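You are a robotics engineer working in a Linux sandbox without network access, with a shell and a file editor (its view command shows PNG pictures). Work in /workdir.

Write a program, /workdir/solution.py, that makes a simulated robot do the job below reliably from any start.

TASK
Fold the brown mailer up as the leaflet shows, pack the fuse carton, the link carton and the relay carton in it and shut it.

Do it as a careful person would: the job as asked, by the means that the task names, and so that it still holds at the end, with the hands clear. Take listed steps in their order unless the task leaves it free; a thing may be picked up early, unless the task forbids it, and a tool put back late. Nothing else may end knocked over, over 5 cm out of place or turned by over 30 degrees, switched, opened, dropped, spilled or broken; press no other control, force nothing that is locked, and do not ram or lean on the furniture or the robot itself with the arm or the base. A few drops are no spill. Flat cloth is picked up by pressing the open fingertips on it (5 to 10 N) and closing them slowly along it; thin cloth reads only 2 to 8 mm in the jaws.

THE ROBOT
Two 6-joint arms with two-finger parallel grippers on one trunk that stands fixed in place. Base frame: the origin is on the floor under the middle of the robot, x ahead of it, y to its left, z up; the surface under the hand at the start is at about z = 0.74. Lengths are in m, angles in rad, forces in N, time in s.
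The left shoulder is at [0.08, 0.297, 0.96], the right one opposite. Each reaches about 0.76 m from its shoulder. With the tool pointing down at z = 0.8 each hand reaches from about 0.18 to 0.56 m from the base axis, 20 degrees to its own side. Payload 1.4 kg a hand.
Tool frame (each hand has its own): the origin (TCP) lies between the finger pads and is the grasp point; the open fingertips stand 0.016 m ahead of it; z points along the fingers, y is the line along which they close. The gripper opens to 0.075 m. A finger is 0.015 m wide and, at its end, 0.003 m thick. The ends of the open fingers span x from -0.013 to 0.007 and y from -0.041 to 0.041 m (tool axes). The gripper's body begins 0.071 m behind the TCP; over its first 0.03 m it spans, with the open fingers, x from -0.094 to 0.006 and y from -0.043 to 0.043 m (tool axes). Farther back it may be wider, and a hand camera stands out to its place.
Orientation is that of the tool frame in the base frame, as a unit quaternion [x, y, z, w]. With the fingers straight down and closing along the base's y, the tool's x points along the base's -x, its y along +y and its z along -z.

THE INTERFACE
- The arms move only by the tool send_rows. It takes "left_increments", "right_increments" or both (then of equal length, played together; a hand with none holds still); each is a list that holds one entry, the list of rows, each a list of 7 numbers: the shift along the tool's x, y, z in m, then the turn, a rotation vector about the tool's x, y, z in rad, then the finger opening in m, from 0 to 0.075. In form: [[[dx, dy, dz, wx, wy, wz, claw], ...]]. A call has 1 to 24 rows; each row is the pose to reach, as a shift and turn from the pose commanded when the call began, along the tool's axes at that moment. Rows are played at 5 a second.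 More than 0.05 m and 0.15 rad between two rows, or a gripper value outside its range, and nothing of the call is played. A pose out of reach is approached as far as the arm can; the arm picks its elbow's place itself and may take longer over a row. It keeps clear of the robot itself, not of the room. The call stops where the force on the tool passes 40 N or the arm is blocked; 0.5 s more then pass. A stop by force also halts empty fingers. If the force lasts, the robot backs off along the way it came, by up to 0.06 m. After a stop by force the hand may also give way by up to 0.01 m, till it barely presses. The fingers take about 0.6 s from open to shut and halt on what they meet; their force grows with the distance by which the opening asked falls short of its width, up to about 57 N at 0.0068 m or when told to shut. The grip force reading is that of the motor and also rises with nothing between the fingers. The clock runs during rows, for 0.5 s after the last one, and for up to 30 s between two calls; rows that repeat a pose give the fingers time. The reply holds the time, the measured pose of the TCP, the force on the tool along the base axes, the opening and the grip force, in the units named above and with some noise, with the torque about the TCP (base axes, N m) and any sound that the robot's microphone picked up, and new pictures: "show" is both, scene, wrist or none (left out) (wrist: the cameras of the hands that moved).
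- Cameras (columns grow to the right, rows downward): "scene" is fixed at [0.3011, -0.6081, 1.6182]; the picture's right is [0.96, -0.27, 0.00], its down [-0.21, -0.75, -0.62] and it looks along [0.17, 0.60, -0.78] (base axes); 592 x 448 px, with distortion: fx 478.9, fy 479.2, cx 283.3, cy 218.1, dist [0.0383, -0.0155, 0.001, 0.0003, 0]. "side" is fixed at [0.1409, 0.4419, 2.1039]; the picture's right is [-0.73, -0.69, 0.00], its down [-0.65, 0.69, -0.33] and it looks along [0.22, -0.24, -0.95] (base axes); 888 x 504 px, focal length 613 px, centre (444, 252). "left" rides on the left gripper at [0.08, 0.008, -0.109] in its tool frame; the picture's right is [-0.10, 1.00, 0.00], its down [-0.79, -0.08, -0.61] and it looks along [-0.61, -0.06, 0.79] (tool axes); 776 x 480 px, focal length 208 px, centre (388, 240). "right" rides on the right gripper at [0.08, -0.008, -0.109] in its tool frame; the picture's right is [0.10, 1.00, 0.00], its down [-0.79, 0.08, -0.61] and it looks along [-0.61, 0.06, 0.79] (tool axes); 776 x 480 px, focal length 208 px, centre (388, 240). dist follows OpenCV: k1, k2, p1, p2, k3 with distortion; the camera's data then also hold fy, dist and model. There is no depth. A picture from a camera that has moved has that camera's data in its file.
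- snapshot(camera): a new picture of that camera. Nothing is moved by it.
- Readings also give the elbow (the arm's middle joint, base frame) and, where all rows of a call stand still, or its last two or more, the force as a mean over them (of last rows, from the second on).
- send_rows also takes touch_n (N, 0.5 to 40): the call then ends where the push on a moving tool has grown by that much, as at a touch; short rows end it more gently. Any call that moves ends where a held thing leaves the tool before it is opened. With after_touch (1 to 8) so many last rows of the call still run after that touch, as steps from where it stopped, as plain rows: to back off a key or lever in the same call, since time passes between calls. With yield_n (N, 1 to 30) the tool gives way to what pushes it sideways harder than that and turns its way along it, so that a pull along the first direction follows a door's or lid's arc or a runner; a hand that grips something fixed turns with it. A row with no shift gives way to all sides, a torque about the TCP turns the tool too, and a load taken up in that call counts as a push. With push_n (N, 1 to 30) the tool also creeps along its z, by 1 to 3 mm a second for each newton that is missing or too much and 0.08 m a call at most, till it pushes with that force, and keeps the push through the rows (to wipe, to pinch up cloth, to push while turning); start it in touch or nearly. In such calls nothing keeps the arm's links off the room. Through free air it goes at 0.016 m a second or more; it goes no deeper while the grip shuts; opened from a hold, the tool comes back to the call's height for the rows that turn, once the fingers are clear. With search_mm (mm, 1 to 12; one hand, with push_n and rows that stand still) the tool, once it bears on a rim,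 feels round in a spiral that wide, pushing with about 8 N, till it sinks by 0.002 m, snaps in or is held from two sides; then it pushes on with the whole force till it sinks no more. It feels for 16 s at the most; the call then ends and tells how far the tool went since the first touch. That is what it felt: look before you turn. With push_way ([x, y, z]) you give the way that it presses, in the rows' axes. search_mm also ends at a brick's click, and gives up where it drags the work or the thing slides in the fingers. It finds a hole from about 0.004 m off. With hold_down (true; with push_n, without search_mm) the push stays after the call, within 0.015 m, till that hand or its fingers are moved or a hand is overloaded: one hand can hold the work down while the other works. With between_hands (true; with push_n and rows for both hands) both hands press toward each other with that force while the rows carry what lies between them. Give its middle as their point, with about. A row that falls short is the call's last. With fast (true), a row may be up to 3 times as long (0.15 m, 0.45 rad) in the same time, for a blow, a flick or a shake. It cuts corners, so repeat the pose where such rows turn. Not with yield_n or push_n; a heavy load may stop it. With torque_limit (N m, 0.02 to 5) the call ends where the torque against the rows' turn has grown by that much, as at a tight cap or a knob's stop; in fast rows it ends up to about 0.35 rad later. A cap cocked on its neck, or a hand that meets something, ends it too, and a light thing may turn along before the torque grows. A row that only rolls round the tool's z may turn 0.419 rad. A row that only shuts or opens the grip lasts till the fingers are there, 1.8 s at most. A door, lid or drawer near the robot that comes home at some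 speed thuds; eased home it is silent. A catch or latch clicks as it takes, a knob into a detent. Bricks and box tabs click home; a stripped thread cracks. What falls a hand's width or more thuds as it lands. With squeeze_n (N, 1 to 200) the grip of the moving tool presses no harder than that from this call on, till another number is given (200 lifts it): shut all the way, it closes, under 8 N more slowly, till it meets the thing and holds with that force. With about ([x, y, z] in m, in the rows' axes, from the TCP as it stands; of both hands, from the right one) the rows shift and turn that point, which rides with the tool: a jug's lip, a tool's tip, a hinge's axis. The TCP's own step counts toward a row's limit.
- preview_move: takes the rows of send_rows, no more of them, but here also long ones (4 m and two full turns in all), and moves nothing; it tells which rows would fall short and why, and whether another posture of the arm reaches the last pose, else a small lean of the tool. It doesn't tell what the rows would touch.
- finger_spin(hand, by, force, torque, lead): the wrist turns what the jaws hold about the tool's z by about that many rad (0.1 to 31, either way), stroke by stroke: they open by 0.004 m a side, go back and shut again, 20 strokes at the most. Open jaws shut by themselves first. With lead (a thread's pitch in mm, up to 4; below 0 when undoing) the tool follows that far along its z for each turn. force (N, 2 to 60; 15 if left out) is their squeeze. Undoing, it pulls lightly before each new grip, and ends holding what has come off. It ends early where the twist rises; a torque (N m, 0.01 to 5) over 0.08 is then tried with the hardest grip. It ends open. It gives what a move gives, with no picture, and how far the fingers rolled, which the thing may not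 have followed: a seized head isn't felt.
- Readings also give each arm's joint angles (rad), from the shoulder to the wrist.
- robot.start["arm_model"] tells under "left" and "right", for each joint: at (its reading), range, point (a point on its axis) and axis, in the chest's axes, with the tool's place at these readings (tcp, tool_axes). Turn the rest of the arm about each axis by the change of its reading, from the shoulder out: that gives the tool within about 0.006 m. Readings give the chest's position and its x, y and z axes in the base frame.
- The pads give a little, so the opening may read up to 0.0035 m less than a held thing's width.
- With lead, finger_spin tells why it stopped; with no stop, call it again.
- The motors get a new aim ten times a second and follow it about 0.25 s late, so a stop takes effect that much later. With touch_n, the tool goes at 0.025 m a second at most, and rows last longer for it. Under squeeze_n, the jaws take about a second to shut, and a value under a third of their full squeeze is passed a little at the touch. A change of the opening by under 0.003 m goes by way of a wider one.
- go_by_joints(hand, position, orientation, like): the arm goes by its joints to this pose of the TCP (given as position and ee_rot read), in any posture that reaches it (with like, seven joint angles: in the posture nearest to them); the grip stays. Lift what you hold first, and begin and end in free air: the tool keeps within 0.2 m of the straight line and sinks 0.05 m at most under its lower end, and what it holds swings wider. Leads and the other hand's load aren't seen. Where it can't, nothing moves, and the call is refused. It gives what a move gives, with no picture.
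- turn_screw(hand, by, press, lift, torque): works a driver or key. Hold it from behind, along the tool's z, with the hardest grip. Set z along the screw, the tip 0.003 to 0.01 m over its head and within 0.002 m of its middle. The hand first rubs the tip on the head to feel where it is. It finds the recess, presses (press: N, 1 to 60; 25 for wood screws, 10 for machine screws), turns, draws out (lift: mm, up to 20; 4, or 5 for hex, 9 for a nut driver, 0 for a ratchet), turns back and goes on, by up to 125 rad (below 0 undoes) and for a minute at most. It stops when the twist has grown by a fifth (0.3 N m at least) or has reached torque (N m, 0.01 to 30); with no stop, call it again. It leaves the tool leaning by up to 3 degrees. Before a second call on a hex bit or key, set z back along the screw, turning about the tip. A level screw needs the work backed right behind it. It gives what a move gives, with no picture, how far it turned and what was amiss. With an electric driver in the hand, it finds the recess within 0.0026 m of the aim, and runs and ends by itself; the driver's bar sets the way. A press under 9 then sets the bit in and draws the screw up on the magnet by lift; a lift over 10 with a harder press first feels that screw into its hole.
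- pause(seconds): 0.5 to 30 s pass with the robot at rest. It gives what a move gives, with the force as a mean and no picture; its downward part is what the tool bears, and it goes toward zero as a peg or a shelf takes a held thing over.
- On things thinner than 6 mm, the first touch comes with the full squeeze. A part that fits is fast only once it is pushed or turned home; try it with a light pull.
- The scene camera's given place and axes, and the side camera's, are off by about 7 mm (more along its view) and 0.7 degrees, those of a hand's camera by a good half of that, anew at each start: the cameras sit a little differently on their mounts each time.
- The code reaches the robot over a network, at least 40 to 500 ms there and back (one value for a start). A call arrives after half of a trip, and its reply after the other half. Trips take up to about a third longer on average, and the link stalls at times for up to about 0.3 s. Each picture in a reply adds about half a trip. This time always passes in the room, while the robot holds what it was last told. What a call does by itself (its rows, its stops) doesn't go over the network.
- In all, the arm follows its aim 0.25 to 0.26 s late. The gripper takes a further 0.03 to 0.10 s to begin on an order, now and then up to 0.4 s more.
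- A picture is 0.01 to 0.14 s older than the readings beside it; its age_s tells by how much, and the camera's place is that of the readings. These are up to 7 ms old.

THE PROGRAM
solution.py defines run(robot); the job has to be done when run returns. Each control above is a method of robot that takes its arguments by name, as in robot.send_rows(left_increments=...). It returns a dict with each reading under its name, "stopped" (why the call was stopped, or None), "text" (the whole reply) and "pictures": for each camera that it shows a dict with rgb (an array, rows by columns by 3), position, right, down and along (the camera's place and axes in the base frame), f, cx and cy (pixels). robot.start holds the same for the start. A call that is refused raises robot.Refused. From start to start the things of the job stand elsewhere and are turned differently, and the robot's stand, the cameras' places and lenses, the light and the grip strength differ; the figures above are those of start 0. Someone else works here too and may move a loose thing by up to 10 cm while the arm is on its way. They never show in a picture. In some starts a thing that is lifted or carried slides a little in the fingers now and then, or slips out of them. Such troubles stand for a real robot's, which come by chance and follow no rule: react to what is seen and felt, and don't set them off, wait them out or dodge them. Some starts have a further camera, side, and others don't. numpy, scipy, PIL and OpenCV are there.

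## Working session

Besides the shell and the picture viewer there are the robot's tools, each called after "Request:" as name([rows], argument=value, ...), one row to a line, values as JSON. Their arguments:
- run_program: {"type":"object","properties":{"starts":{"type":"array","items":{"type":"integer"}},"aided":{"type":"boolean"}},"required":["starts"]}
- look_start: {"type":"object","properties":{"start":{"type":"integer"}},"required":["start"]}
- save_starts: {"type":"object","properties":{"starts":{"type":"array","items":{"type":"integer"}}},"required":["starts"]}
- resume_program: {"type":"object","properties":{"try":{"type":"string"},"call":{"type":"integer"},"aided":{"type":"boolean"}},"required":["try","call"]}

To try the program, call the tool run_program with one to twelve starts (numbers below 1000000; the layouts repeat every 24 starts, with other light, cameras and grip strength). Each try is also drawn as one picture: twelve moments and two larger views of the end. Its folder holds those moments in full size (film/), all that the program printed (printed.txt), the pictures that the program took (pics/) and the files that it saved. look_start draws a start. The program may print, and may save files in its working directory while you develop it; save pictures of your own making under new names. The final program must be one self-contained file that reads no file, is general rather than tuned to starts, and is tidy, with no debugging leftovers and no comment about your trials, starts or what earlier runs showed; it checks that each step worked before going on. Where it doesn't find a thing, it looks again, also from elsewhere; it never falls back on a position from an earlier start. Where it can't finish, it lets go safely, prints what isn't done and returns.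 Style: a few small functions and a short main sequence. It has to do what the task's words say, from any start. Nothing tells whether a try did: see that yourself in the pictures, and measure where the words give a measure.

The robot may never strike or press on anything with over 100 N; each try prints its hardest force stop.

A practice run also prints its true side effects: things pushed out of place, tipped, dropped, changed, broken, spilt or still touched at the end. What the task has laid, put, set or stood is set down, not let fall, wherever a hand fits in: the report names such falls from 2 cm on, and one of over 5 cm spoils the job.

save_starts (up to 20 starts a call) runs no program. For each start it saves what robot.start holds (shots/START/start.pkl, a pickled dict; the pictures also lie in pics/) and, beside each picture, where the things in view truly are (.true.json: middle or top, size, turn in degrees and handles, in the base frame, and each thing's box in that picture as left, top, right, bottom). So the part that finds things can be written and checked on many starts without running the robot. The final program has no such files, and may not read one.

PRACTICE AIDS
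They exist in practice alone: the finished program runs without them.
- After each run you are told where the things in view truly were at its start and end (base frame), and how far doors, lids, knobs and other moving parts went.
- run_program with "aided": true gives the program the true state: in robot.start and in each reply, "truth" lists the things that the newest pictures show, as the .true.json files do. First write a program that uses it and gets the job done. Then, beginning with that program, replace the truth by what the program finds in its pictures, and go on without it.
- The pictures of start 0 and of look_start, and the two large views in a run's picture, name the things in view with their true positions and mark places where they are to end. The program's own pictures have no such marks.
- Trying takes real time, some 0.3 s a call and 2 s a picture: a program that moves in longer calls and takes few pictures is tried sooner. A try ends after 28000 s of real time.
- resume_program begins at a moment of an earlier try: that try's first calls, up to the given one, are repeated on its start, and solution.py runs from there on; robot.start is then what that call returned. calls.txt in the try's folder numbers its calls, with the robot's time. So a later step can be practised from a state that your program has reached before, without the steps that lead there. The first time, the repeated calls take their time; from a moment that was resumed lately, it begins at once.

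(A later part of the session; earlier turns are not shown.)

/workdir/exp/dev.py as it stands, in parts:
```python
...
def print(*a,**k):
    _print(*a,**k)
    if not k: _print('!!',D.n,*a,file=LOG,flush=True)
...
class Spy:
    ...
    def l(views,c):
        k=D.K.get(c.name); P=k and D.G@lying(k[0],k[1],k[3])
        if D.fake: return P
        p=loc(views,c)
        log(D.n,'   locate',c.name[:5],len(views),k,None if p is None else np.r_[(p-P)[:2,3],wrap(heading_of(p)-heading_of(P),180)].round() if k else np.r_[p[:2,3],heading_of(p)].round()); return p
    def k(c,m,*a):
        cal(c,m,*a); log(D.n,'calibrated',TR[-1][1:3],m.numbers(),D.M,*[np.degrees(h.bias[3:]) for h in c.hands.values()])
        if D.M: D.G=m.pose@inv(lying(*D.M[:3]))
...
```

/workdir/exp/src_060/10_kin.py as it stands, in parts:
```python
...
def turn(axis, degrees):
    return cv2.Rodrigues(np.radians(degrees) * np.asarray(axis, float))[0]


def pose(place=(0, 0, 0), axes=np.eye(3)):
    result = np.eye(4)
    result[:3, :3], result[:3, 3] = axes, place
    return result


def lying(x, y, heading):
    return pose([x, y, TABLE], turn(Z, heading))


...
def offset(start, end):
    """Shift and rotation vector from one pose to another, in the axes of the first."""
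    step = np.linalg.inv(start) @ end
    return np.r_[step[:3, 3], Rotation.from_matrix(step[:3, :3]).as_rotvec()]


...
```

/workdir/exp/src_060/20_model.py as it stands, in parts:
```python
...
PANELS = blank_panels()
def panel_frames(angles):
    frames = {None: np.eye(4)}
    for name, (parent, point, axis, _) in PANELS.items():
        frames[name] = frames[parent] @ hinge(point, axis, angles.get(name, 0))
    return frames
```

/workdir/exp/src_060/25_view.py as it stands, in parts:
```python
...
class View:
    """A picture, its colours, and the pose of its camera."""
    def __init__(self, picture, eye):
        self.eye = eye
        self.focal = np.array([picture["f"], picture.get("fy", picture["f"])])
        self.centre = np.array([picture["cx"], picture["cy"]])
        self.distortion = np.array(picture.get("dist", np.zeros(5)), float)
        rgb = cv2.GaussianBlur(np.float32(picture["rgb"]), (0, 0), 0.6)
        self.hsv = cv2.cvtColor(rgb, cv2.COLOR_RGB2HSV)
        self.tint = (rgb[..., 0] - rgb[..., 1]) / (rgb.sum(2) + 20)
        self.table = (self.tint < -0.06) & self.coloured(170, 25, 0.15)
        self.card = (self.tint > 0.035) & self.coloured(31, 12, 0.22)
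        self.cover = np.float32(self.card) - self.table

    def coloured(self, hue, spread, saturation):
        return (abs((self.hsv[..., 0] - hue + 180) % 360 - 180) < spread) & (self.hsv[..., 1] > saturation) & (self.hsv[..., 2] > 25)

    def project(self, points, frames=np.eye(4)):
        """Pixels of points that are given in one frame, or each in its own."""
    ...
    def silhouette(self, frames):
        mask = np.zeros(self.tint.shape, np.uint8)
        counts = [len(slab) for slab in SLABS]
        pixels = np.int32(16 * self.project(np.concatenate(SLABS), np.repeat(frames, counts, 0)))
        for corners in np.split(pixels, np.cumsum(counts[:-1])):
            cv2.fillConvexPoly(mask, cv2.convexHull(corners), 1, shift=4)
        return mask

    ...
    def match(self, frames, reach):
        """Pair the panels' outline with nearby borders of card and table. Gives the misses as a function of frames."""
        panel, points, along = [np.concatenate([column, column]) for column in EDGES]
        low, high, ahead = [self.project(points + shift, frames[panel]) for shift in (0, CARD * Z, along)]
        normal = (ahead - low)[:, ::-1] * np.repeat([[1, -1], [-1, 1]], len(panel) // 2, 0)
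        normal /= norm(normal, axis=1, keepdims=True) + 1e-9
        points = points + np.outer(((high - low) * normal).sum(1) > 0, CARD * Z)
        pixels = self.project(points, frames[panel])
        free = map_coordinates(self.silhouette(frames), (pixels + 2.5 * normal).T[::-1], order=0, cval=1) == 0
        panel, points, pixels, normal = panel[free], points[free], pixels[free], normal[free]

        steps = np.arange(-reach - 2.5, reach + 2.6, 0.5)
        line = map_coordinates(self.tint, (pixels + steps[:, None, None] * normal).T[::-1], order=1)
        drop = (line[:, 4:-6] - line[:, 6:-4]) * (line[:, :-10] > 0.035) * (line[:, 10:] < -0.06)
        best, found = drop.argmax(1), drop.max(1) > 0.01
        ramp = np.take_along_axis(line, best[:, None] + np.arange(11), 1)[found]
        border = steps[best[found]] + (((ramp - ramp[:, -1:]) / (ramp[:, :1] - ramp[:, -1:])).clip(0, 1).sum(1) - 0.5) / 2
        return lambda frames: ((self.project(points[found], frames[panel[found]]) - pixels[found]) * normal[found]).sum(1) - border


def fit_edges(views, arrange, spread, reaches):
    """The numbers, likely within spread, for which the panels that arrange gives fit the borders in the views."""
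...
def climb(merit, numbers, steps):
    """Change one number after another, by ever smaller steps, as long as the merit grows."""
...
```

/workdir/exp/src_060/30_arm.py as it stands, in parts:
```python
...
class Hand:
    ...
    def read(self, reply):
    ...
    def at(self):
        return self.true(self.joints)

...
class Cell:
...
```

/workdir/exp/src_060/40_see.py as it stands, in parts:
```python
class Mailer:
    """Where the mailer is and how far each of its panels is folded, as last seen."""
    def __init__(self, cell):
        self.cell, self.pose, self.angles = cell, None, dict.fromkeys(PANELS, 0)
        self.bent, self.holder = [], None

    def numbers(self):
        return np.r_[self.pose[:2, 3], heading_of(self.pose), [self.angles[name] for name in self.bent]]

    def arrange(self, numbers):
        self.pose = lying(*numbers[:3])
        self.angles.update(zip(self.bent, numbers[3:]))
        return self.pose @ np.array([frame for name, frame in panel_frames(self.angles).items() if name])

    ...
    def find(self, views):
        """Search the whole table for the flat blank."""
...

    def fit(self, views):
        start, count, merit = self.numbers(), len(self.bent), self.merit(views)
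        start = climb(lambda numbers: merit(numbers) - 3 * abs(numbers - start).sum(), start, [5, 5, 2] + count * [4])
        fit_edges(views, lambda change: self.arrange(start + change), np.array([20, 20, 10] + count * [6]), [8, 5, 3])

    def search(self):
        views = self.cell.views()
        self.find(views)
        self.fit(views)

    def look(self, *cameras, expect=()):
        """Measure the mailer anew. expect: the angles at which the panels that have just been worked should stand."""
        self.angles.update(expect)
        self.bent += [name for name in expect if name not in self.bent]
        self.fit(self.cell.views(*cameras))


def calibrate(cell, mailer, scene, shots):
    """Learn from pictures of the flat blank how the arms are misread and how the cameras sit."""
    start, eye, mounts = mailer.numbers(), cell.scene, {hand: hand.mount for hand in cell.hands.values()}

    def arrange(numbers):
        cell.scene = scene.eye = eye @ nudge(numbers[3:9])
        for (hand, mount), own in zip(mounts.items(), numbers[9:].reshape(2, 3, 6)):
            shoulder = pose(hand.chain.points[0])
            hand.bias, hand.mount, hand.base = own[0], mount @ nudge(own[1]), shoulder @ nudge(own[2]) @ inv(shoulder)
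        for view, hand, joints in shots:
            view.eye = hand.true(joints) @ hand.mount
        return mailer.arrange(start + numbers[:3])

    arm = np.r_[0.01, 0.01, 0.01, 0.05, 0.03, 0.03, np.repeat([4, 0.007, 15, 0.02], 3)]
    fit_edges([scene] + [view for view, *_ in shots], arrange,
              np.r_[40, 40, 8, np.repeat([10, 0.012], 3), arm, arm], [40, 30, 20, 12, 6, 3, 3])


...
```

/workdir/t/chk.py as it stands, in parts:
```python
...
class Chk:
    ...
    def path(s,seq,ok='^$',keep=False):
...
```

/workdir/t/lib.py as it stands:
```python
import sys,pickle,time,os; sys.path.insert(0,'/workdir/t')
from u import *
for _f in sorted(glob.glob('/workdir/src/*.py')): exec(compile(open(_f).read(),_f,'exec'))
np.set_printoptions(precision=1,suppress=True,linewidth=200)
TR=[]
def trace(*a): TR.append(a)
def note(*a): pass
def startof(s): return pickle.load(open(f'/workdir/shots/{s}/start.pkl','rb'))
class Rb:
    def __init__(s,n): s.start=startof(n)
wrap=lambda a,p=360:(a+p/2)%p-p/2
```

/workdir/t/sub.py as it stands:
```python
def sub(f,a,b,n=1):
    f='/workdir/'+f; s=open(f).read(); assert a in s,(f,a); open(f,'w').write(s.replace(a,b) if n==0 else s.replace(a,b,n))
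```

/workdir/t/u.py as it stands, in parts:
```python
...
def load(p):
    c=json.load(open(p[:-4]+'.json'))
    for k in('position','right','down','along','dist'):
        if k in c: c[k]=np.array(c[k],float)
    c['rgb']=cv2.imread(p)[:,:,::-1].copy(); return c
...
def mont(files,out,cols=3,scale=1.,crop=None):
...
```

View /workdir/v/a.jpg

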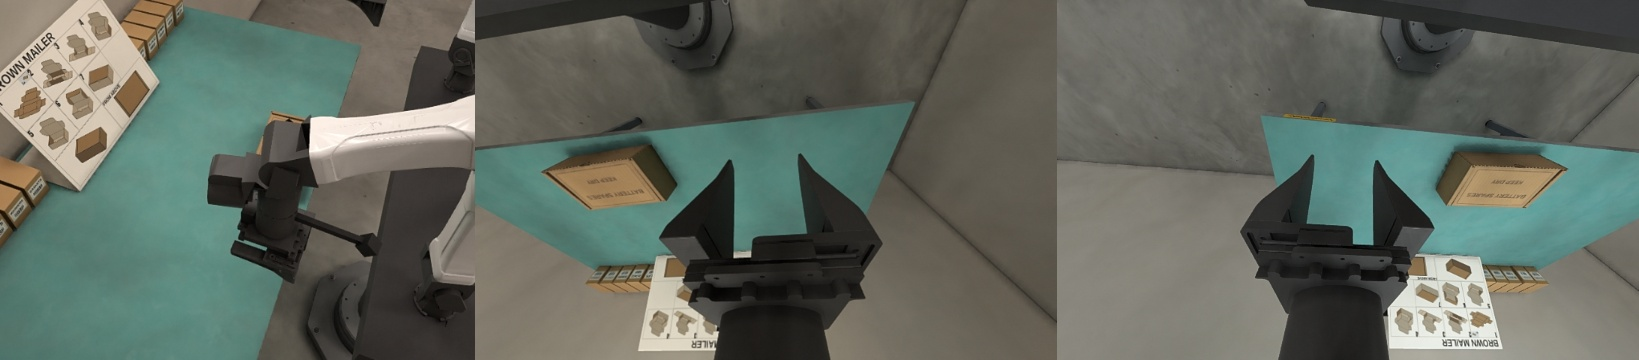

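```bash
cd /workdir && ls runs | tail -14 | tr '\n' ' '; du -sh runs; df -h . | tail -1; cut -c1-150 runs/050_start22/log.txt; echo; cut -c1-190 runs/050_start18/log.txt
```

```text
048_start18 049_start18 050_start18 050_start22 051_start22 052_start22 053_start22 054_start22 055_start22 056_start22 057_start22 058_start22 059_start22 060_start22 1.9G	runs
/dev/vda        252G  3.4G   78G   5% /
0 == survey
57 calibrated (3936, np.float64(0.34)) [462.3  52.  -88.7] (454, 46, -89, 0) [-1.4 -0.2  1. ] [-5.5 -1.6 -1.9]
57 == park
62    locate fuse  3 (479, 416, 754, -91, 0) [-1. -1.  0.]
62    locate link  3 (613, -283, 752, -21, 0) [ 2. -1. -2.]
62    locate relay 3 (624, 507, 755, 13, 0) [-2. -1.  0.]
65    locate fuse  1 (479, 416, 754, -91, 0) [-0.  3.  1.]
70 88s picked fuse carton l e[-1 -1 -2] F[-1 0 -2] g33.7 (454, 46, -89, 0) 
72 93s down l e[0 -2 1] F[-1 1 7] g33.7  
73 == park
78    locate link  3 (613, -283, 752, -21, 0) [ 2. -1. -2.]
78    locate fuse  3 (519, 380, 754, 180, 0) [-0. -1. -0.]
78    locate relay 3 (624, 507, 755, 13, 0) [-2. -1.  0.]
81    locate link  1 (613, -283, 752, -21, 0) [ 4. -1.  1.]
86 111s picked link carton r e[-1 -2 -3] F[-1 4 -3] g39.7  
88 115s down r e[0 -1 -1] F[-1 -3 3] g39.7  
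89 == park
94    locate relay 3 (624, 507, 755, 13, 0) [-2. -1.  0.]
94    locate fuse  3 (519, 380, 754, 180, 0) [ 3. -0.  0.]
94    locate link  3 (518, -390, 752, -1, 0) [ 3. -1.  1.]
97    locate relay 1 (624, 507, 755, 13, 0) [3. 1. 0.]
102 132s picked relay carton l e[0 -1 -3] F[0 1 -2] g34.8  
104 136s down l e[2 -3 -1] F[1 -4 2] g34.8  
105 == line_up
109    look 693 0.49 [-0.  1. -0.]   
114 157s drag 12 aimed [342.  10.] -89 l e[0 0 -2] F[1 1 -2] g0.0 (366, 17, -89, 0) 
118    look 465 0.48 [1. 0. 0.]   
123 171s drag 6 aimed [378. -13.] -44 l e[-2 1 -2] F[0 0 -1] g0.0 (365, -17, -58, 0) 
127    look 529 0.69 [1. 1. 1.]   
132 185s drag 7 aimed [386. -27.] -23 l e[-1 0 -1] F[-1 -2 -1] g0.0 (371, -38, -31, 0) 
136    look 472 0.47 [1. 0. 0.]   
141 201s drag 12 aimed [400. -29.] 3 l e[0 -1 -1] F[-1 0 -2] g0.0 (374, -40, -7, 0) 
145    look 351 0.85 [2. 0. 0.]   
146 == raise_front
150    look 264 0.23 [ 1. -0. -0.]   
156 219s span 52 inside 6 g -18.1 r e[-3 3 -8] F[2 5 10] g44.6 (374, -40, -8, 0) front=11
161    look 264 0.15 [1. 0. 0.]   
165    look 269 0.18 [ 2. -0.  0.]   
171 237s span 41 inside 6 g -4.5 r e[-3 -1 -2] F[0 -1 17] g57.4 (373, -43, -8, 0) front=55
177    look 269 0.19 [1. 0. 0.]   
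181 250s scoop r e[0 1 3] F[0 -1 1] g2.7 (373, -39, -8, 0) front=37
186 316s over r e[2 1 3] F[0 2 4] g2.7 (375, -45, -8, 0) frontER=-6 front=139 frontEL=-6 outerL=-2
189 324s left r e[0 2 0] F[3 3 -1] g25.6 (392, 28, -3, 0) frontER=-1 front=83 frontEL=-1
194    look 416 0.55 [1. 0. 1.]   
194 == raise_back
198    look 341 0.37 [ 0. -1.  1.] front+3  
204 342s span 52 inside 10 g -24.3 l e[-2 -4 -11] F[3 0 5] g32.8 (391, 27, -3, 0) tuck=16
209    look 337 0.41 [ 1. -1. -0.] front+3  
213    look 337 0.44 [ 1. -1. -0.] front+4 tuck-3  
219 361s span 38 inside 9 g -5.2 l e[-4 2 -3] F[-2 2 15] g50.5 (391, 27, -2, 0) tuck=58
225    look 339 0.26 [ 0. -0.  0.]   
229 374s scoop l e[0 -1 1] F[1 0 0] g2.1 (392, 22, -3, 0) tuck=36
234 388s 98 l e[-3 2 -1] F[4 1 7] g2.1 (394, 23, -4, 0) back=92 lid=8 tuck=-21
241 459s over l e[0 3 1] F[0 -1 3] g2.1 (396, 27, -3, 0) back=137 backEL=-4 tuck=-31
243 466s left l e[-1 0 -1] F[0 0 1] g25.9 (389, 3, -3, 0) backER=-1 back=76 backEL=-1 lid=0 tuck=-6
248    look 423 0.34 [-1.  1.  0.] tuck+5  
248 == face_robot
252    look 285 0.39 [1. 1. 0.] tuck+6  
255 477s hold front l e[-1 0 -1] F[2 -2 10] g2.4 (389, 4, -3, 0) front=90
262    look 634 0.44 [-1.  0. -0.]   
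262 == fold_flap
266    look 393 0.34 [-1.  0. -0.] front-5  
271 520s over r e[0 1 -1] F[1 -1 2] g0.1 (408, -5, -89, 0) front=92 outerL=0 backER=146 back=70
276    look 391 0.5 [ 1.  1. -0.] front+4  
276 == fold_flap
281    look 579 0.54 [-2. -1. -0.]   
286 564s over r e[0 1 -2] F[0 2 -1] g0.1  frontER=156 backER=87
291    look 411 0.39 [-0.  1.  1.] front+5 frontER-6  
291 == fold_flap
292 573s left l e[-1 -2 -2] F[0 0 -1] g25.5 (409, -5, -90, 0) frontER=94 front=83
297    look 296 0.43 [-1.  0.  0.] backER+46 frontER-6 BAD 
300 585s hold front r e[2 1 -1] F[1 -3 8] g2.4 (410, -3, -90, 0) front=89
304    look 310 0.46 [0. 1. 0.] front-6 frontER-6  
309 618s over l e[-1 0 0] F[-1 0 1] g0.0  backEL=145
314    look 341 0.44 [-0.  0.  0.] backER+3 frontER-6  
314 == fold_flap
319    look 515 0.59 [-0. -3. -0.] backER+4 frontER-6  
324 662s over l e[-3 1 -2] F[1 0 -1] g0.0  frontEL=152 backEL=86
329    look 379 0.43 [1. 0. 0.] front-4 backER+6 frontER-5  
329 == roll_side
333    look 525 0.3 [-1.  1.  0.] front+5 backER+6 frontER-5  
335 676s lifted r e[0 0 -2] F[-1 0 -2] g2.4 (408, 0, -90, 13) front=77 outerR=2 frontEL=91
338 681s down r e[2 0 -2] F[1 1 15] g2.4 (410, -2, -89, 0) front=90 outerR=1 outerL=7 rimL=4 innerL=3
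339 683s under 30.0 l e[-1 1 -4] F[-3 2 -3] g0.0  outerL=16 rimL=10 innerL=10
340 686s under 60.0 l e[-2 -1 -2] F[-2 0 -1] g0.0 (411, -2, -89, 0) outerL=52 rimL=7 innerL=6
341 689s under 90.0 l e[0 0 -2] F[-2 -3 2] g0.0  outerL=84 rimL=6
343 691s astride 120 l e[0 2 5] F[-1 -1 4] g39.3  outerL=90 rimL=15 innerL=13 backEL=92
345 693s astride 150 l e[0 4 8] F[-8 0 7] g69.9  frontEL=98 rimL=36 backEL=95
347 695s astride 180 l e[0 5 4] F[-1 2 0] g59.3 (411, -3, -90, 0) rimL=57 innerL=27 backEL=100
349 698s astride 210 l e[0 5 3] F[-2 0 4] g45.3  frontEL=91 rimL=36 innerL=84 backEL=93
351 700s astride 240 l e[3 5 9] F[-10 -5 20] g32.6  outerL=90 rimL=25 innerL=108 backEL=89
353 703s astride 270 l e[9 5 11] F[-6 -8 26] g27.8  back=72 rimL=29 innerL=112
356 704s squeezed l e[9 5 11] F[-5 -8 26] g27.8  
358 708s left r e[1 1 -1] F[-1 0 -2] g26.6  front=83 back=74 rimL=27
363    look 401 0.63 [1. 2. 1.] backER+5 frontER-5 frontEL-3  
  # 366 {'stopped in row 6 (left hand)': 'the held thing left the tool; the commanded pose is now the measured one'} stopped in row 6 (left hand): the
TROUBLE a move was stopped: stopped in row 6 (left hand): the held thing left the tool; the commanded pose is now the measured one
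END 366 723s real 1568s (415, -2, -89, 0) {'fuse carton': (519, 380, 754, 180, 0), 'link carton': (518, -390, 752, -1, 0), 'relay carton': (457, 454, 

0 == survey
57 calibrated (3838, np.float64(0.3)) [423.5 -45.1 -93.2] (409, -43, -93, 0) [-5.3  0.4 -2.4] [-3.1  0.3 -1.4]
57 == park
62    locate fuse  3 (433, 261, 754, -68, 0) [ 1.  6. -4.]
62    locate link  3 (328, -363, 752, -79, 0) [ 1.  2. -1.]
62    locate relay 3 (325, 262, 755, -172, 0) [ 1. -2. -1.]
65    locate fuse  1 (433, 261, 754, -68, 0) [ 1. -2.  0.]
70 100s picked fuse carton l e[0 -1 -2] F[-1 -1 -3] g33.8 (409, -43, -93, 0) 
  # 71 {'stopped in row 10 (left hand)': 'the held thing left the tool; the commanded pose is now the measured one'} stopped in row 10 (left hand): the held thing left the tool; the commande
!! 71 park: a move was stopped: stopped in row 10 (left hand): the held thing left the tool; the commanded pose is now the measured one
78    locate fuse  3 (463, 309, 754, -39, 0) [2. 0. 1.]
78    locate link  3 (328, -363, 752, -79, 0) [ 1.  1. -2.]
78    locate relay 3 (325, 262, 755, -172, 0) [ 1. -1. -2.]
81    locate fuse  1 (463, 309, 754, -39, 0) [ 2. -1.  0.]
86 123s picked fuse carton l e[1 0 -1] F[0 1 -2] g34.0  
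88 127s down l e[0 1 0] F[-1 4 3] g34.0  
89 == park
94    locate link  3 (328, -363, 752, -79, 0) [ 1.  1. -1.]
94    locate fuse  3 (512, 388, 754, 0, 0) [ 3.  0. -1.]
94    locate relay 3 (325, 262, 755, -172, 0) [ 1. -1. -1.]
97    locate link  1 (328, -363, 752, -79, 0) [ 2. -1. -0.]
102 147s picked link carton r e[0 -1 -1] F[-1 0 -3] g39.6  
104 153s down r e[0 -2 1] F[-1 -4 4] g39.6  
105 == park
110    locate relay 3 (325, 262, 755, -172, 0) [ 1. -1. -2.]
110    locate fuse  3 (512, 388, 754, 0, 0) [ 2.  0. -0.]
110    locate link  3 (513, -384, 752, 0, 0) [2. 0. 0.]
113    locate relay 1 (325, 262, 755, -172, 0) [1. 1. 0.]
118 171s picked relay carton l e[0 1 0] F[1 1 -3] g34.9  
120 176s down l e[-1 0 0] F[2 -5 1] g34.9  
121 == line_up
125    look 695 0.37 [-0. -0. -0.]   
130 196s drag 12 aimed [346.  -9.] -93 l e[0 0 -1] F[0 -1 -1] g0.0 (355, -18, -94, 0) 
134    look 658 0.41 [-1. -1.  0.]   
139 216s drag 8 aimed [383.  23.] -154 l e[0 2 -1] F[0 -1 -2] g0.0 (356, 25, -140, 0) 
143    look 578 0.61 [-1. -0. -1.]   
148 234s drag 12 aimed [401.  30.] 176 l e[-1 -1 -1] F[-2 3 -1] g0.0 (367, 36, -172, 0) 
152    look 578 0.79 [-2. -0. -0.]   
153 == raise_front
157    look 407 0.18 [-1. -0.  0.]   
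  # 161 {'stopped in row 2 (left hand)': 'the force on the tool passed its limit at 40 N (the readings are from after the stop); the commanded pose is now the measured one'} stopped in row 2
TROUBLE a move was stopped: stopped in row 2 (left hand): the force on the tool passed its limit at 40 N (the readings are from after the stop); the commanded pose is now the measured one
END 161 251s real 439s (368, 35, -172, 0) {'fuse carton': (512, 388, 754, 0, 0), 'link carton': (513, -384, 752, 0, 0), 'relay carton': (451, 465, 755, -180, 0)} frontER=0 front=0 outerR=0 r
```

```bash
cd /workdir && head -62 runs/053_start22/log.txt | cut -c1-140
```

```text
333    look 518 0.34 [-1.  1.  0.] front+5 backER+6 frontER-5  
335 676s lifted r e[0 0 -2] F[0 1 -3] g2.2 (408, 1, -90, 13) frontER=93 front=77 outerR=2 frontEL=91 backER=87 back=70 backEL=86 tuck=-5
338 681s down r e[1 -1 -2] F[3 1 17] g2.2 (411, -2, -89, 0) front=90 outerR=1 outerL=7 rimL=4 innerL=3
339 687s under l e[-2 -1 -1] F[-1 3 -3] g0.0  outerL=84 rimL=6 innerL=6
341 691s astride 195 l e[0 4 3] F[-3 -1 2] g51.5 (411, -2, -90, 0) frontEL=92 outerL=90 rimL=47 innerL=57 backEL=97
342 694s left r e[-1 2 1] F[-2 2 -2] g26.5 (411, -2, -89, 0) front=83 frontEL=91
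347    look 379 0.45 [-1.  0. -0.] backER+5 frontER-5 backEL-9 frontEL-3  
350 710s upright r e[2 1 -1] F[-1 4 7] g2.2 (411, -4, -89, 0) back=87 rimL=49 innerL=55 backEL=90 lid=2 tuck=5
351 711s astride 220 l e[1 4 3] F[-2 -3 3] g44.3  rimL=67 innerL=60
352 712s astride 240 l e[2 4 4] F[-1 -2 3] g30.9  rimL=80 innerL=70
353 713s astride 252 l e[2 4 3] F[1 1 2] g22.1  frontEL=89 outerL=89 rimL=84 innerL=79
354 715s astride 260 l e[3 4 4] F[0 1 8] g18.1  rimL=82 innerL=85
  # 355 {'stopped in row 1 (left hand)': 'the held thing left the tool; the commanded pose is now the measured one'} stopped in row 1 (left 
356 718s astride 266 l e[1 1 0] F[0 0 1] g12.6  outerL=90 rimL=69 innerL=110
  # 357 {'stopped in row 1 (left hand)': 'the held thing left the tool; the commanded pose is now the measured one'} stopped in row 1 (left 
358 720s astride 270 l e[1 1 1] F[4 3 2] g8.7 (411, -3, -89, 0) rimL=70
359 721s squeezed l e[1 1 1] F[2 2 2] g8.2  rimL=68 innerL=112
360 723s up l e[2 1 -1] F[1 -1 -1] g15.8 (410, -2, -89, 0) innerL=104
361 725s light l e[0 1 -1] F[1 -1 1] g9.5  rimL=69 innerL=111
362 727s slid l e[1 3 5] F[-2 -2 11] g9.1  rimL=77 innerL=103
363 728s squeezed l e[1 3 2] F[1 1 4] g8.5  
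364 730s up l e[0 1 0] F[0 0 -1] g16.6  rimL=76
365 732s light l e[0 1 0] F[2 2 0] g8.8  innerL=105
366 734s slid l e[-2 -1 11] F[-1 -9 35] g8.8  
367 735s squeezed l e[-1 0 9] F[-2 -9 29] g8.8  
368 739s left l e[1 -1 -3] F[0 1 -1] g29.8 (411, -2, -89, 0) innerL=104
369 741s left r e[2 -1 -3] F[-1 0 -1] g40.1  tuck=2
374    look 665 0.41 [ 1. -0. -0.] backER+5 frontER-5 rimL+13 innerL-14  
378    look 409 0.32 [ 1. -1.  0.] backER+7 frontER-5 backEL-7 rimL+13 innerL-14  
381 756s hold front l e[-1 1 0] F[-2 -2 11] g2.4 (411, -3, -89, 0) front=89 back=83 rimL=75 lid=1
385    look 455 0.36 [1. 2. 0.] backER+7 frontER-5 backEL-9 rimL+14 innerL-14  
387 762s lifted l e[-3 -2 -4] F[3 4 -2] g2.4 (409, -2, -89, 8) front=83 innerL=104
390 767s down l e[-3 -2 -1] F[-4 0 22] g2.4 (411, -1, -88, 0) front=91 outerR=6 rimR=3 innerR=3
391 772s under r e[1 -1 -2] F[3 2 -1] g0.0  outerR=83 rimR=6 innerR=6 backER=88
393 777s astride 195 r e[-2 3 2] F[1 0 1] g51.5  outerR=90 rimR=84 innerR=18 backER=90
394 779s astride 220 r e[-2 4 4] F[-1 2 3] g45.4  rimR=90 innerR=34
395 780s astride 240 r e[-2 4 4] F[2 -2 3] g29.9  rimR=93 innerR=57
396 781s astride 252 r e[-3 4 4] F[3 -4 10] g21.8  frontER=92 innerR=68
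397 782s astride 260 r e[-5 3 5] F[3 -3 12] g21.0  frontER=90 outerR=89 innerR=70
398 784s astride 266 r e[-8 3 6] F[6 -5 12] g20.5  rimR=92
399 784s astride 270 r e[-9 3 7] F[6 -5 17] g20.3  innerR=72
400 786s squeezed r e[-9 3 7] F[4 -4 17] g19.9  rimR=90 innerR=74
  # 401 {'stopped in row 4 (right hand)': 'the held thing left the tool; the commanded pose is now the measured one'} stopped in row 4 (righ
402 789s up l e[-2 -3 -2] F[-2 -1 23] g2.4  rimR=72 innerR=102 rimL=74 innerL=105
403 791s light r e[-2 2 1] F[0 -2 0] g8.6  outerR=90 rimR=69 innerR=111
  # 404 {'heard': 'click, click'} 
404 792s slid r e[-1 5 5] F[0 -2 8] g9.4  rimR=82 innerR=98
405 794s squeezed r e[-2 6 2] F[0 -3 -2] g8.5 (411, -2, -88, 0) 
406 796s left r e[1 1 0] F[0 1 -2] g30.7  
411    look 584 0.48 [-1. -0.  0.] backER+4 frontER-4 backEL-8 outerL-3 rimL+13 innerL-4 outerR+3 rimR+9 innerR-8  
412 804s left l e[-1 -1 -5] F[1 0 -2] g25.4  
418    locate fuse  3 (519, 380, 754, 180, 0) [ 0. -2.  0.]
421    locate fuse  1 (519, 380, 754, 180, 0) [ 2. -2. -1.]
426 819s picked fuse carton l e[-2 -1 0] F[-1 4 -3] g33.8  
430    look 282 0.24 [1. 1. 0.] backER+3 frontER-6 backEL-8 outerL+5 rimL+13 innerL-4 outerR+3 rimR+9 innerR-8  
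433 830s down l e[-4 -3 -1] F[-1 -2 9] g33.8  
436 832s packed l e[-2 0 -3] F[0 1 -1] g40.3  
   shows 0.1047945205479452
444    locate link  3 (518, -390, 752, -1, 0) [5. 1. 2.]
447    locate link  1 (518, -390, 752, -1, 0) [3. 1. 1.]
452 850s picked link carton r e[0 -1 -2] F[0 -1 -2] g39.6  
456    look 294 0.32 [ 0.  1. -0.] backER+3 frontER-7 backEL-8 rimL+12 innerL-4 rimR+9 innerR-8  
```

```bash
cd /workdir && cat > t/mk.py <<'E'
# collect the looks of runs into /tmp/looks/<run>.pkl
exec(open('/workdir/t/lib.py').read())
os.makedirs('/tmp/looks',exist_ok=True)
for d in sorted(sum([glob.glob(f'/workdir/runs/{a}') for a in sys.argv[1:]],[])):
    if not os.path.exists(d+'/states.pkl'): continue
    R=pickle.load(open(d+'/rec.pkl','rb')); S=pickle.load(open(d+'/states.pkl','rb')); out=[]
    for i,e in enumerate(R):
        if e['call']=='pause' and i+2<len(R) and R[i+1]['call']==R[i+2]['call']=='snapshot' and e['n'] in S and S[e['n']]['m']['pose'] is not None and e['n']>60:
            s=S[e['n']]; c=Cell(type('R',(),{'start':S['start']}))
            for h in c.hands.values(): vars(h).update(s['h'][h.name])
            eyes={"scene":s['scene'],**{h.name:h.at@h.mount for h in c.hands.values()}}; pics={}
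            for f in R[i+1:i+4]:
                if f['call']!='snapshot' or list(f['pics'])[0] in pics: break
                pics.update(f['pics']); last=f
            out.append(dict(run=d[14:],n=last['n'],views={k:(p,eyes[k]) for k,p in pics.items()},A=last['A'],P=s['d']['G']@lying(*last['M'][:3]),m=s['m'],K=last['K'],G=s['d']['G']))
    pickle.dump(out,open(f'/tmp/looks/{d[14:]}.pkl','wb')); print(d,len(out))
E
python3 t/mk.py '05*' '060*'; cat t/u.py | head -30
```

```text
/workdir/runs/050_start18 8
/workdir/runs/050_start22 30
/workdir/runs/051_start22 2
/workdir/runs/052_start22 3
/workdir/runs/053_start22 21
/workdir/runs/054_start22 2
/workdir/runs/055_start22 10
/workdir/runs/056_start22 2
/workdir/runs/057_start22 1
/workdir/runs/058_start22 2
/workdir/runs/059_start22 1
/workdir/runs/060_start22 2
import cv2,numpy as np,json,glob
def load(p):
    c=json.load(open(p[:-4]+'.json'))
    for k in('position','right','down','along','dist'):
        if k in c: c[k]=np.array(c[k],float)
    c['rgb']=cv2.imread(p)[:,:,::-1].copy(); return c
def proj(c,P):
    d=np.asarray(P,float)-c['position']; z=d@c['along']; x=d@c['right']/z; y=d@c['down']/z
    if 'dist' in c:
        k1,k2,p1,p2,k3=c['dist']; r=x*x+y*y; k=1+k1*r+k2*r*r+k3*r**3
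        x,y=x*k+2*p1*x*y+p2*(r+2*x*x),y*k+p1*(r+2*y*y)+2*p2*x*y
    return np.stack([c['cx']+c['f']*x,c['cy']+c.get('fy',c['f'])*y],-1)
def truth(s):
    T={}
    for f in glob.glob(f'/workdir/shots/{s}/pics/*.true.json'):
        for t in json.load(open(f))['things']: T[t['name']]=t
    return T
def mont(files,out,cols=3,scale=1.,crop=None):
    ims=[]
    for f in files:
        im=cv2.imread(f) if isinstance(f,str) else f
        if crop: im=im[crop[1]:crop[3],crop[0]:crop[2]]
        im=cv2.resize(im,None,fx=scale,fy=scale,interpolation=cv2.INTER_CUBIC if scale>1 else cv2.INTER_AREA)
        if isinstance(f,str): cv2.putText(im,f.split('/')[-1][:-4],(3,14),0,0.5,(0,0,255),1)
        ims.append(im)
    H=max(i.shape[0] for i in ims);W=max(i.shape[1] for i in ims)
    rows=-(-len(ims)//cols); M=np.zeros((rows*H,cols*W,3),np.uint8)
    for k,i in enumerate(ims): M[k//cols*H:k//cols*H+i.shape[0],k%cols*W:k%cols*W+i.shape[1]]=i
    cv2.imwrite(out,M)
```

```bash
cd /workdir && cat > t/lk.py <<'E'
exec(open('/workdir/t/lib.py').read())
nm=lambda n:n if isinstance(n,str) else n[0].replace(' ear','E')+'LR'[n[1]>0]
def looks(pat='*'): return [l for f in sorted(glob.glob(f'/tmp/looks/{pat}.pkl')) for l in pickle.load(open(f,'rb'))]
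def vs(l): return [View(*v) for v in l['views'].values()]
def frames_of(P,A): return P@np.array([f for n,f in panel_frames(A).items() if n])
def draw(l,fr=None,cover=True,size=(330,250)):
    out=[]; fr=frames_of(l['P'],l['A']) if fr is None else fr
    for (p,_),v in zip(l['views'].values(),vs(l)):
        s=v.silhouette(fr); im=np.ascontiguousarray(p['rgb'][...,::-1]).copy(); c=np.uint8(np.dstack([128+127*v.cover]*3))
        ys,xs=np.nonzero(s); cx,cy=(xs.min()+xs.max())//2,(ys.min()+ys.max())//2; r=max(np.ptp(xs)/size[0],np.ptp(ys)/size[1])*.65
        for i in([im,c] if cover else [im]):
            Mx=np.array([[1/(2*r),0,size[0]/2-cx/(2*r)],[0,1/(2*r),size[1]/2-cy/(2*r)]]); i=cv2.warpAffine(i,Mx,size)
            cv2.drawContours(i,cv2.findContours(cv2.warpAffine(s,Mx,size),cv2.RETR_LIST,cv2.CHAIN_APPROX_NONE)[0],-1,(0,0,255),1); cv2.putText(i,f"{l['run'][:3]} {l['n']}",(2,12),0,.45,(0,255,255),1); out.append(i)
    return out
E
cat > /tmp/a.py <<'E'
exec(open('/workdir/t/lk.py').read())
L={(l['run'][:3],l['n']):l for l in looks('*22')}
mont(sum([draw(L[k])[:4] for k in[('060',636),('055',627),('050',297),('055',589)]],[]),'/workdir/v/a.jpg',4)
E
python3 /tmp/a.py
```

```text
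(no output)
```

View /workdir/v/a.jpg

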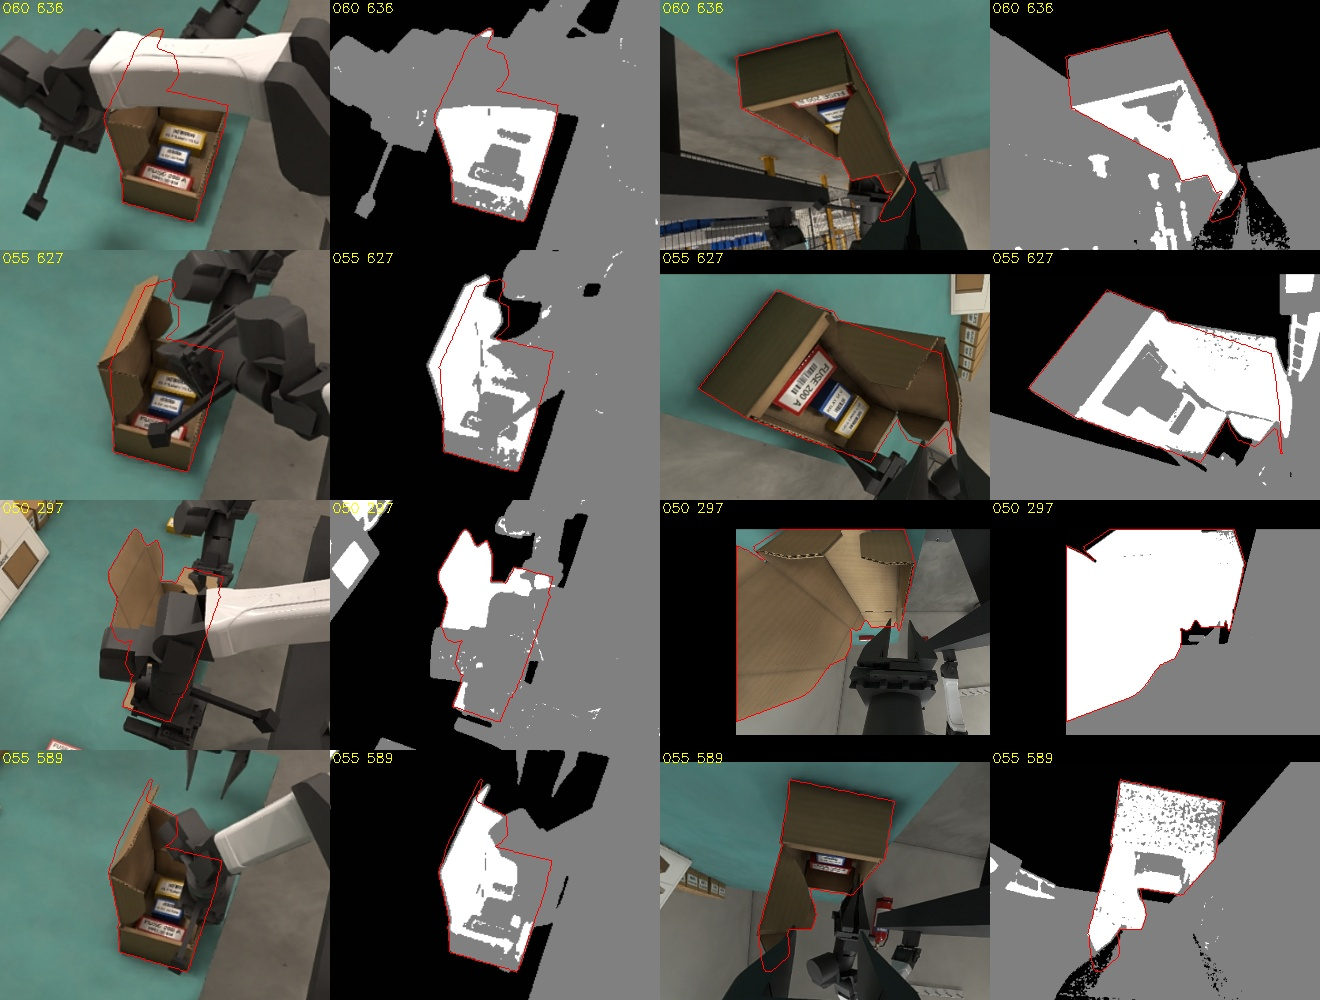

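```bash
cd /workdir && cat > /tmp/a.py <<'E'
exec(open('/workdir/t/lk.py').read())
L={(l['run'][:3],l['n']):l for l in looks('*22')}
pc=lambda a:np.percentile(a,[5,50,95]).round(2).tolist() if len(a) else None
np.set_printoptions(precision=2)
for k in[('060',636),('055',627),('055',589),('060',655)]:
    l=L[k]; fr=frames_of(l['P'],l['A'])
    for name,v in zip(l['views'],vs(l)):
        sd=1 if (inv(l['P'])@v.eye)[0,3]>0 else -1
        m=np.zeros(v.tint.shape,np.uint8); cv2.fillConvexPoly(m,np.int32(v.project([(sd*105,y,z) for y,z in((-50,8),(50,8),(50,55),(-50,55))],l['P'])),1); m=m>0
        f=np.zeros_like(m); f[250:330,300:480]=name!='scene'
        print(k,name,'wall',*[[round(float(x),2) for x in pc(c[m])] for c in(*v.hsv.transpose(2,0,1),v.tint)],'| tableV',np.percentile(v.hsv[...,2][v.table&~f],[1,5,50]).round(),'fingV',(v.table&f).sum() and np.percentile(v.hsv[...,2][v.table&f],[50,95]).round())
for s in range(0,24,2):
    st=startof(s); print(s,*[f"{n[0:2]} T{np.median(v.hsv[v.table],0).round(2)} C{np.median(v.hsv[v.card],0).round(2)}" for n in('scene','left') for v in[View(st['pictures'][n],np.eye(4))]])
E
python3 /tmp/a.py
```

```text
('060', 636) scene wall [41.71, 44.13, 46.07] [0.43, 0.45, 0.47] [42.59, 58.34, 63.2] [0.04, 0.04, 0.05] | tableV [ 78.  92. 129.] fingV 0
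('060', 636) left wall [48.27, 51.54, 55.31] [0.4, 0.42, 0.44] [33.85, 46.61, 52.52] [0.01, 0.02, 0.03] | tableV [ 26.  79. 123.] fingV [26. 28.]
('055', 627) scene wall [42.41, 45.19, 49.22] [0.28, 0.44, 0.46] [22.06, 55.83, 62.87] [0.01, 0.04, 0.05] | tableV [ 81. 112. 129.] fingV 0
('055', 627) left wall [47.3, 51.3, 55.63] [0.38, 0.4, 0.42] [45.67, 55.66, 61.52] [0.01, 0.02, 0.03] | tableV [ 56.  70. 130.] fingV [32. 34.]
('055', 589) scene wall [23.46, 45.25, 50.56] [0.08, 0.44, 0.45] [31.84, 56.18, 62.1] [0.01, 0.04, 0.04] | tableV [ 82. 110. 129.] fingV 0
('055', 589) right wall [40.05, 41.93, 44.08] [0.39, 0.4, 0.41] [49.17, 61.62, 67.36] [0.04, 0.04, 0.05] | tableV [ 25.  29. 113.] fingV [25. 26.]
('060', 655) scene wall [23.4, 33.8, 41.8] [0.11, 0.18, 0.25] [14.87, 34.36, 72.88] [0.01, 0.02, 0.03] | tableV [ 92. 114. 132.] fingV 0
('060', 655) left wall [48.23, 50.99, 55.08] [0.39, 0.41, 0.43] [35.75, 50.9, 56.31] [0.01, 0.02, 0.03] | tableV [ 57.  98. 125.] fingV [127. 140.]
('060', 655) right wall [42.16, 44.25, 46.07] [0.36, 0.38, 0.39] [57.94, 77.96, 84.86] [0.03, 0.04, 0.04] | tableV [ 63. 111. 148.] fingV [141. 157.]
0 sc T[164.74   0.34 128.01] C[ 35.54   0.41 153.25] le T[174.05   0.34 151.51] C[ 34.31   0.36 185.29]
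2 sc T[168.82   0.34 124.86] C[ 33.78   0.4  148.09] le T[173.93   0.36 135.01] C[ 36.63   0.36 167.98]
4 sc T[159.04   0.31 124.62] C[ 33.78   0.43 148.82] le T[169.13   0.36 122.59] C[ 36.36   0.38 169.58]
6 sc T[164.27   0.3  124.2 ] C[ 30.39   0.33 143.02] le T[171.63   0.33 162.2 ] C[ 33.8    0.36 217.16]
8 sc T[172.35   0.35 134.58] C[ 34.23   0.37 172.68] le T[173.17   0.38 134.21] C[ 38.76   0.33 175.36]
10 sc T[174.37   0.35 114.  ] C[ 34.66   0.37 149.52] le T[174.23   0.34 144.2 ] C[ 33.42   0.37 182.3 ]
12 sc T[165.31   0.35 114.33] C[ 36.05   0.41 147.95] le T[162.46   0.32 133.09] C[ 33.41   0.31 147.91]
14 sc T[180.93   0.37 138.93] C[ 35.11   0.33 169.36] le T[182.2    0.39 133.37] C[ 35.99   0.31 158.27]
16 sc T[183.9    0.39 118.64] C[ 35.08   0.3  154.66] le T[179.8    0.36 128.95] C[ 33.66   0.33 171.59]
18 sc T[176.13   0.37 112.69] C[ 36.27   0.35 149.36] le T[176.95   0.35 119.95] C[ 33.29   0.35 162.84]
20 sc T[178.57   0.35 131.92] C[ 32.07   0.35 172.73] le T[174.39   0.33 138.97] C[ 30.88   0.36 192.89]
22 sc T[163.27   0.31 120.4 ] C[ 31.89   0.43 165.7 ] le T[165.85   0.33 138.33] C[ 35.06   0.39 183.85]
```

```bash
cd /workdir && python3 - <<'E'
import sys; sys.path.insert(0,'t')
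from sub import sub
f='src/25_view.py'
sub(f,'''        self.table = (self.tint < -0.06) & self.coloured(170, 25, 0.15)
        self.card = (self.tint > 0.035) & self.coloured(31, 12, 0.22)
''','''        self.table = (self.tint < -0.06) & self.coloured(170, 25, 0.15) & (self.hsv[..., 2] > 45)
        self.card = (self.tint > 0.035) & self.coloured(31, 12, 0.22) | (self.hsv[..., 2] < 100) & self.coloured(52, 18, 0.27)
''')
sub(f,'''        line = map_coordinates(self.tint, (pixels + steps[:, None, None] * normal).T[::-1], order=1)
        drop = (line[:, 4:-6] - line[:, 6:-4]) * (line[:, :-10] > 0.035) * (line[:, 10:] < -0.06)
''','''        line, cover = [map_coordinates(image, (pixels + steps[:, None, None] * normal).T[::-1], order=1)
                       for image in (self.tint, self.cover)]
        drop = (line[:, 4:-6] - line[:, 6:-4]) * (cover[:, :-10] - cover[:, 10:] > 1.5)
''')
f='src/40_see.py'
s=open(f).read()
a=s.index('    def fit(self'); b=s.index('def calibrate')
s=s[:a]+'''    def fit(self, views):
        start, count, merit = self.numbers(), len(self.free), self.merit(views)
        start = climb(lambda numbers: merit(numbers) - 3 * abs(numbers - start).sum() - norm((numbers - start)[3:]) ** 2 / 3,
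                      start, [5, 5, 2] + count * [3])
        fit_edges(views, lambda change: self.arrange(start + change), np.array([20, 20, 10] + count * [4]), [8, 5, 3])

    def search(self):
        views = self.cell.views()
        self.find(views)
        self.fit(views)

    def look(self, *cameras, expect=()):
        """Measure the mailer anew. expect: the angles toward which panels have just been folded."""
        views, expect = self.cell.views(*cameras), dict(expect)
        loose = ["lid", "tuck"] if self.locked else ["front", "back", "tuck"]
        self.free = [name for name in PANELS if name in expect or name in loose and self.angles[name]]
        before, merit = self.numbers(), self.merit(views)
        self.angles.update(expect)
        way = self.numbers() - before
        self.arrange(before + way * max(np.linspace(0, 1, 7), key=lambda share: merit(before + share * way) + 150 * share))
        self.fit(views)


'''+s[b:]
s=s.replace('self.bent, self.holder = [], None','self.free, self.locked, self.holder = [], [], None').replace('self.bent','self.free')
open(f,'w').write(s)
E
cat > t/bench.py <<'E'
exec(open('/workdir/t/lk.py').read())
rng=np.random.default_rng(int(os.environ.get('SEED',0))); BIG=float(os.environ.get('BIG',0)); E=[]
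for l in looks(sys.argv[1]):
    A=l['A']
    if l['n']<140: continue
    V=vs(l); m=Mailer(type('C',(),{'views':lambda *a:V})); a=rng.uniform(0,6.3)
    m.pose=l['P']@pose([*rng.normal(0,4,2)+BIG*np.array([np.cos(a),np.sin(a)]),0],turn(Z,rng.normal(0,2+BIG/10)))
    m.locked=[s for s in(1,-1) if A.get(('outer',s),0)>80 and A.get(('rim',s),0)+A.get(('inner',s),0)>160]
    for n,v in A.items():
        if abs(v)>8 or n=='tuck' and A['back']>45 or n=='lid' and m.locked: m.angles[n]=v+rng.normal(0,5) if n in(('lid','tuck') if m.locked else('front','back','tuck')) else 90 if 70<v<110 and n[0]!='wing' and n!='back' else 86 if n=='back' else v+rng.normal(0,3)
    t=time.time()
    try: m.look(); err=''
    except Trouble as e: err='FAIL'
    e=offset(l['P'],m.pose); e=np.r_[e[:2],np.degrees(e[5])]; E.append(e); ea={nm(n):round(m.angles[n]-A[n]) for n in m.free if abs(m.angles[n]-A[n])>5}
    if err or ea or norm(e[:2])>3 or abs(e[2])>1.5: print(l['run'],l['n'],[k[0] for k in l['views']],*TR[-1][1:3],e.round(1),ea,err,f'{time.time()-t:.1f}s')
print(len(E),np.sqrt(np.mean(np.square(E),0)))
E
python3 t/bench.py '*'
```

```text
050_start22 161 ['s', 'r'] 264 0.25 [ 1.  -0.1  0.3] {'front': 6}  0.1s
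050_start22 209 ['s', 'l'] 313 0.39 [ 0.1  0.4 -0.5] {'tuck': 5}  0.1s
050_start22 248 ['s', 'l', 'r'] 432 0.45 [-1.   1.3  0.4] {'tuck': -10}  0.1s
050_start22 266 ['s', 'r'] 389 0.34 [-0.8  0.3 -0.1] {'front': -5}  0.1s
050_start22 304 ['s', 'l'] 309 0.5 [0.4 0.6 0.3] {'front': -5}  0.1s
050_start22 314 ['s', 'l'] 332 0.63 [-0.  -0.5  0.1] {'tuck': 8}  0.1s
050_start22 333 ['s', 'l'] 559 0.31 [-0.6  1.   0.4] {'front': -5}  0.1s
051_start22 333 ['s', 'l'] 558 0.36 [-1.   1.2  0.4] {'front': -5}  0.1s
052_start22 333 ['s', 'l'] 522 0.32 [-0.8  0.6  0.4] {'front': 5}  0.1s
053_start22 378 ['s', 'l'] 390 0.89 [ 0.7 -3.1  0.1] {}  0.1s
053_start22 500 ['s', 'l'] 436 0.72 [-0.7 -0.3  0. ] {'tuck': -10}  0.1s
053_start22 544 ['s', 'l'] 492 0.48 [ 2.1 -0.2  0.1] {'tuck': -7}  0.1s
053_start22 554 ['s', 'l'] 570 0.53 [ 0.5 -0.7  0.5] {'lid': -8, 'tuck': 5}  0.1s
054_start22 564 ['s', 'r'] 172 1.2 [ 14.8   7.2 -21.6] {'lid': 17, 'tuck': -20}  0.1s
054_start22 585 ['s', 'l', 'r'] 905 0.57 [-1.9  0.   0.1] {'lid': 8}  0.1s
055_start22 589 ['s', 'r'] 498 0.36 [0.6 0.2 0.8] {'tuck': 6}  0.1s
055_start22 603 ['s', 'l'] 462 0.44 [ 3.4 -1.3  0.4] {}  0.1s
055_start22 627 ['s', 'l'] 563 0.47 [ 0.1 -0.5  0.1] {'lid': -11}  0.1s
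055_start22 636 ['s', 'l'] 477 0.38 [ 0.2 -0.4 -0.1] {'tuck': 9}  0.1s
056_start22 636 ['s', 'l'] 527 0.38 [ 0.2  0.2 -0. ] {'tuck': -11}  0.1s
058_start22 665 ['s', 'l', 'r'] 783 0.98 [ 1.  -2.4 -1.2] {'lid': 7, 'tuck': -7}  0.1s
060_start22 655 ['s', 'l', 'r'] 799 0.82 [ 0.2 -0.7  0.1] {'tuck': -8}  0.1s
73 [2.1 1.2 2.6]
```

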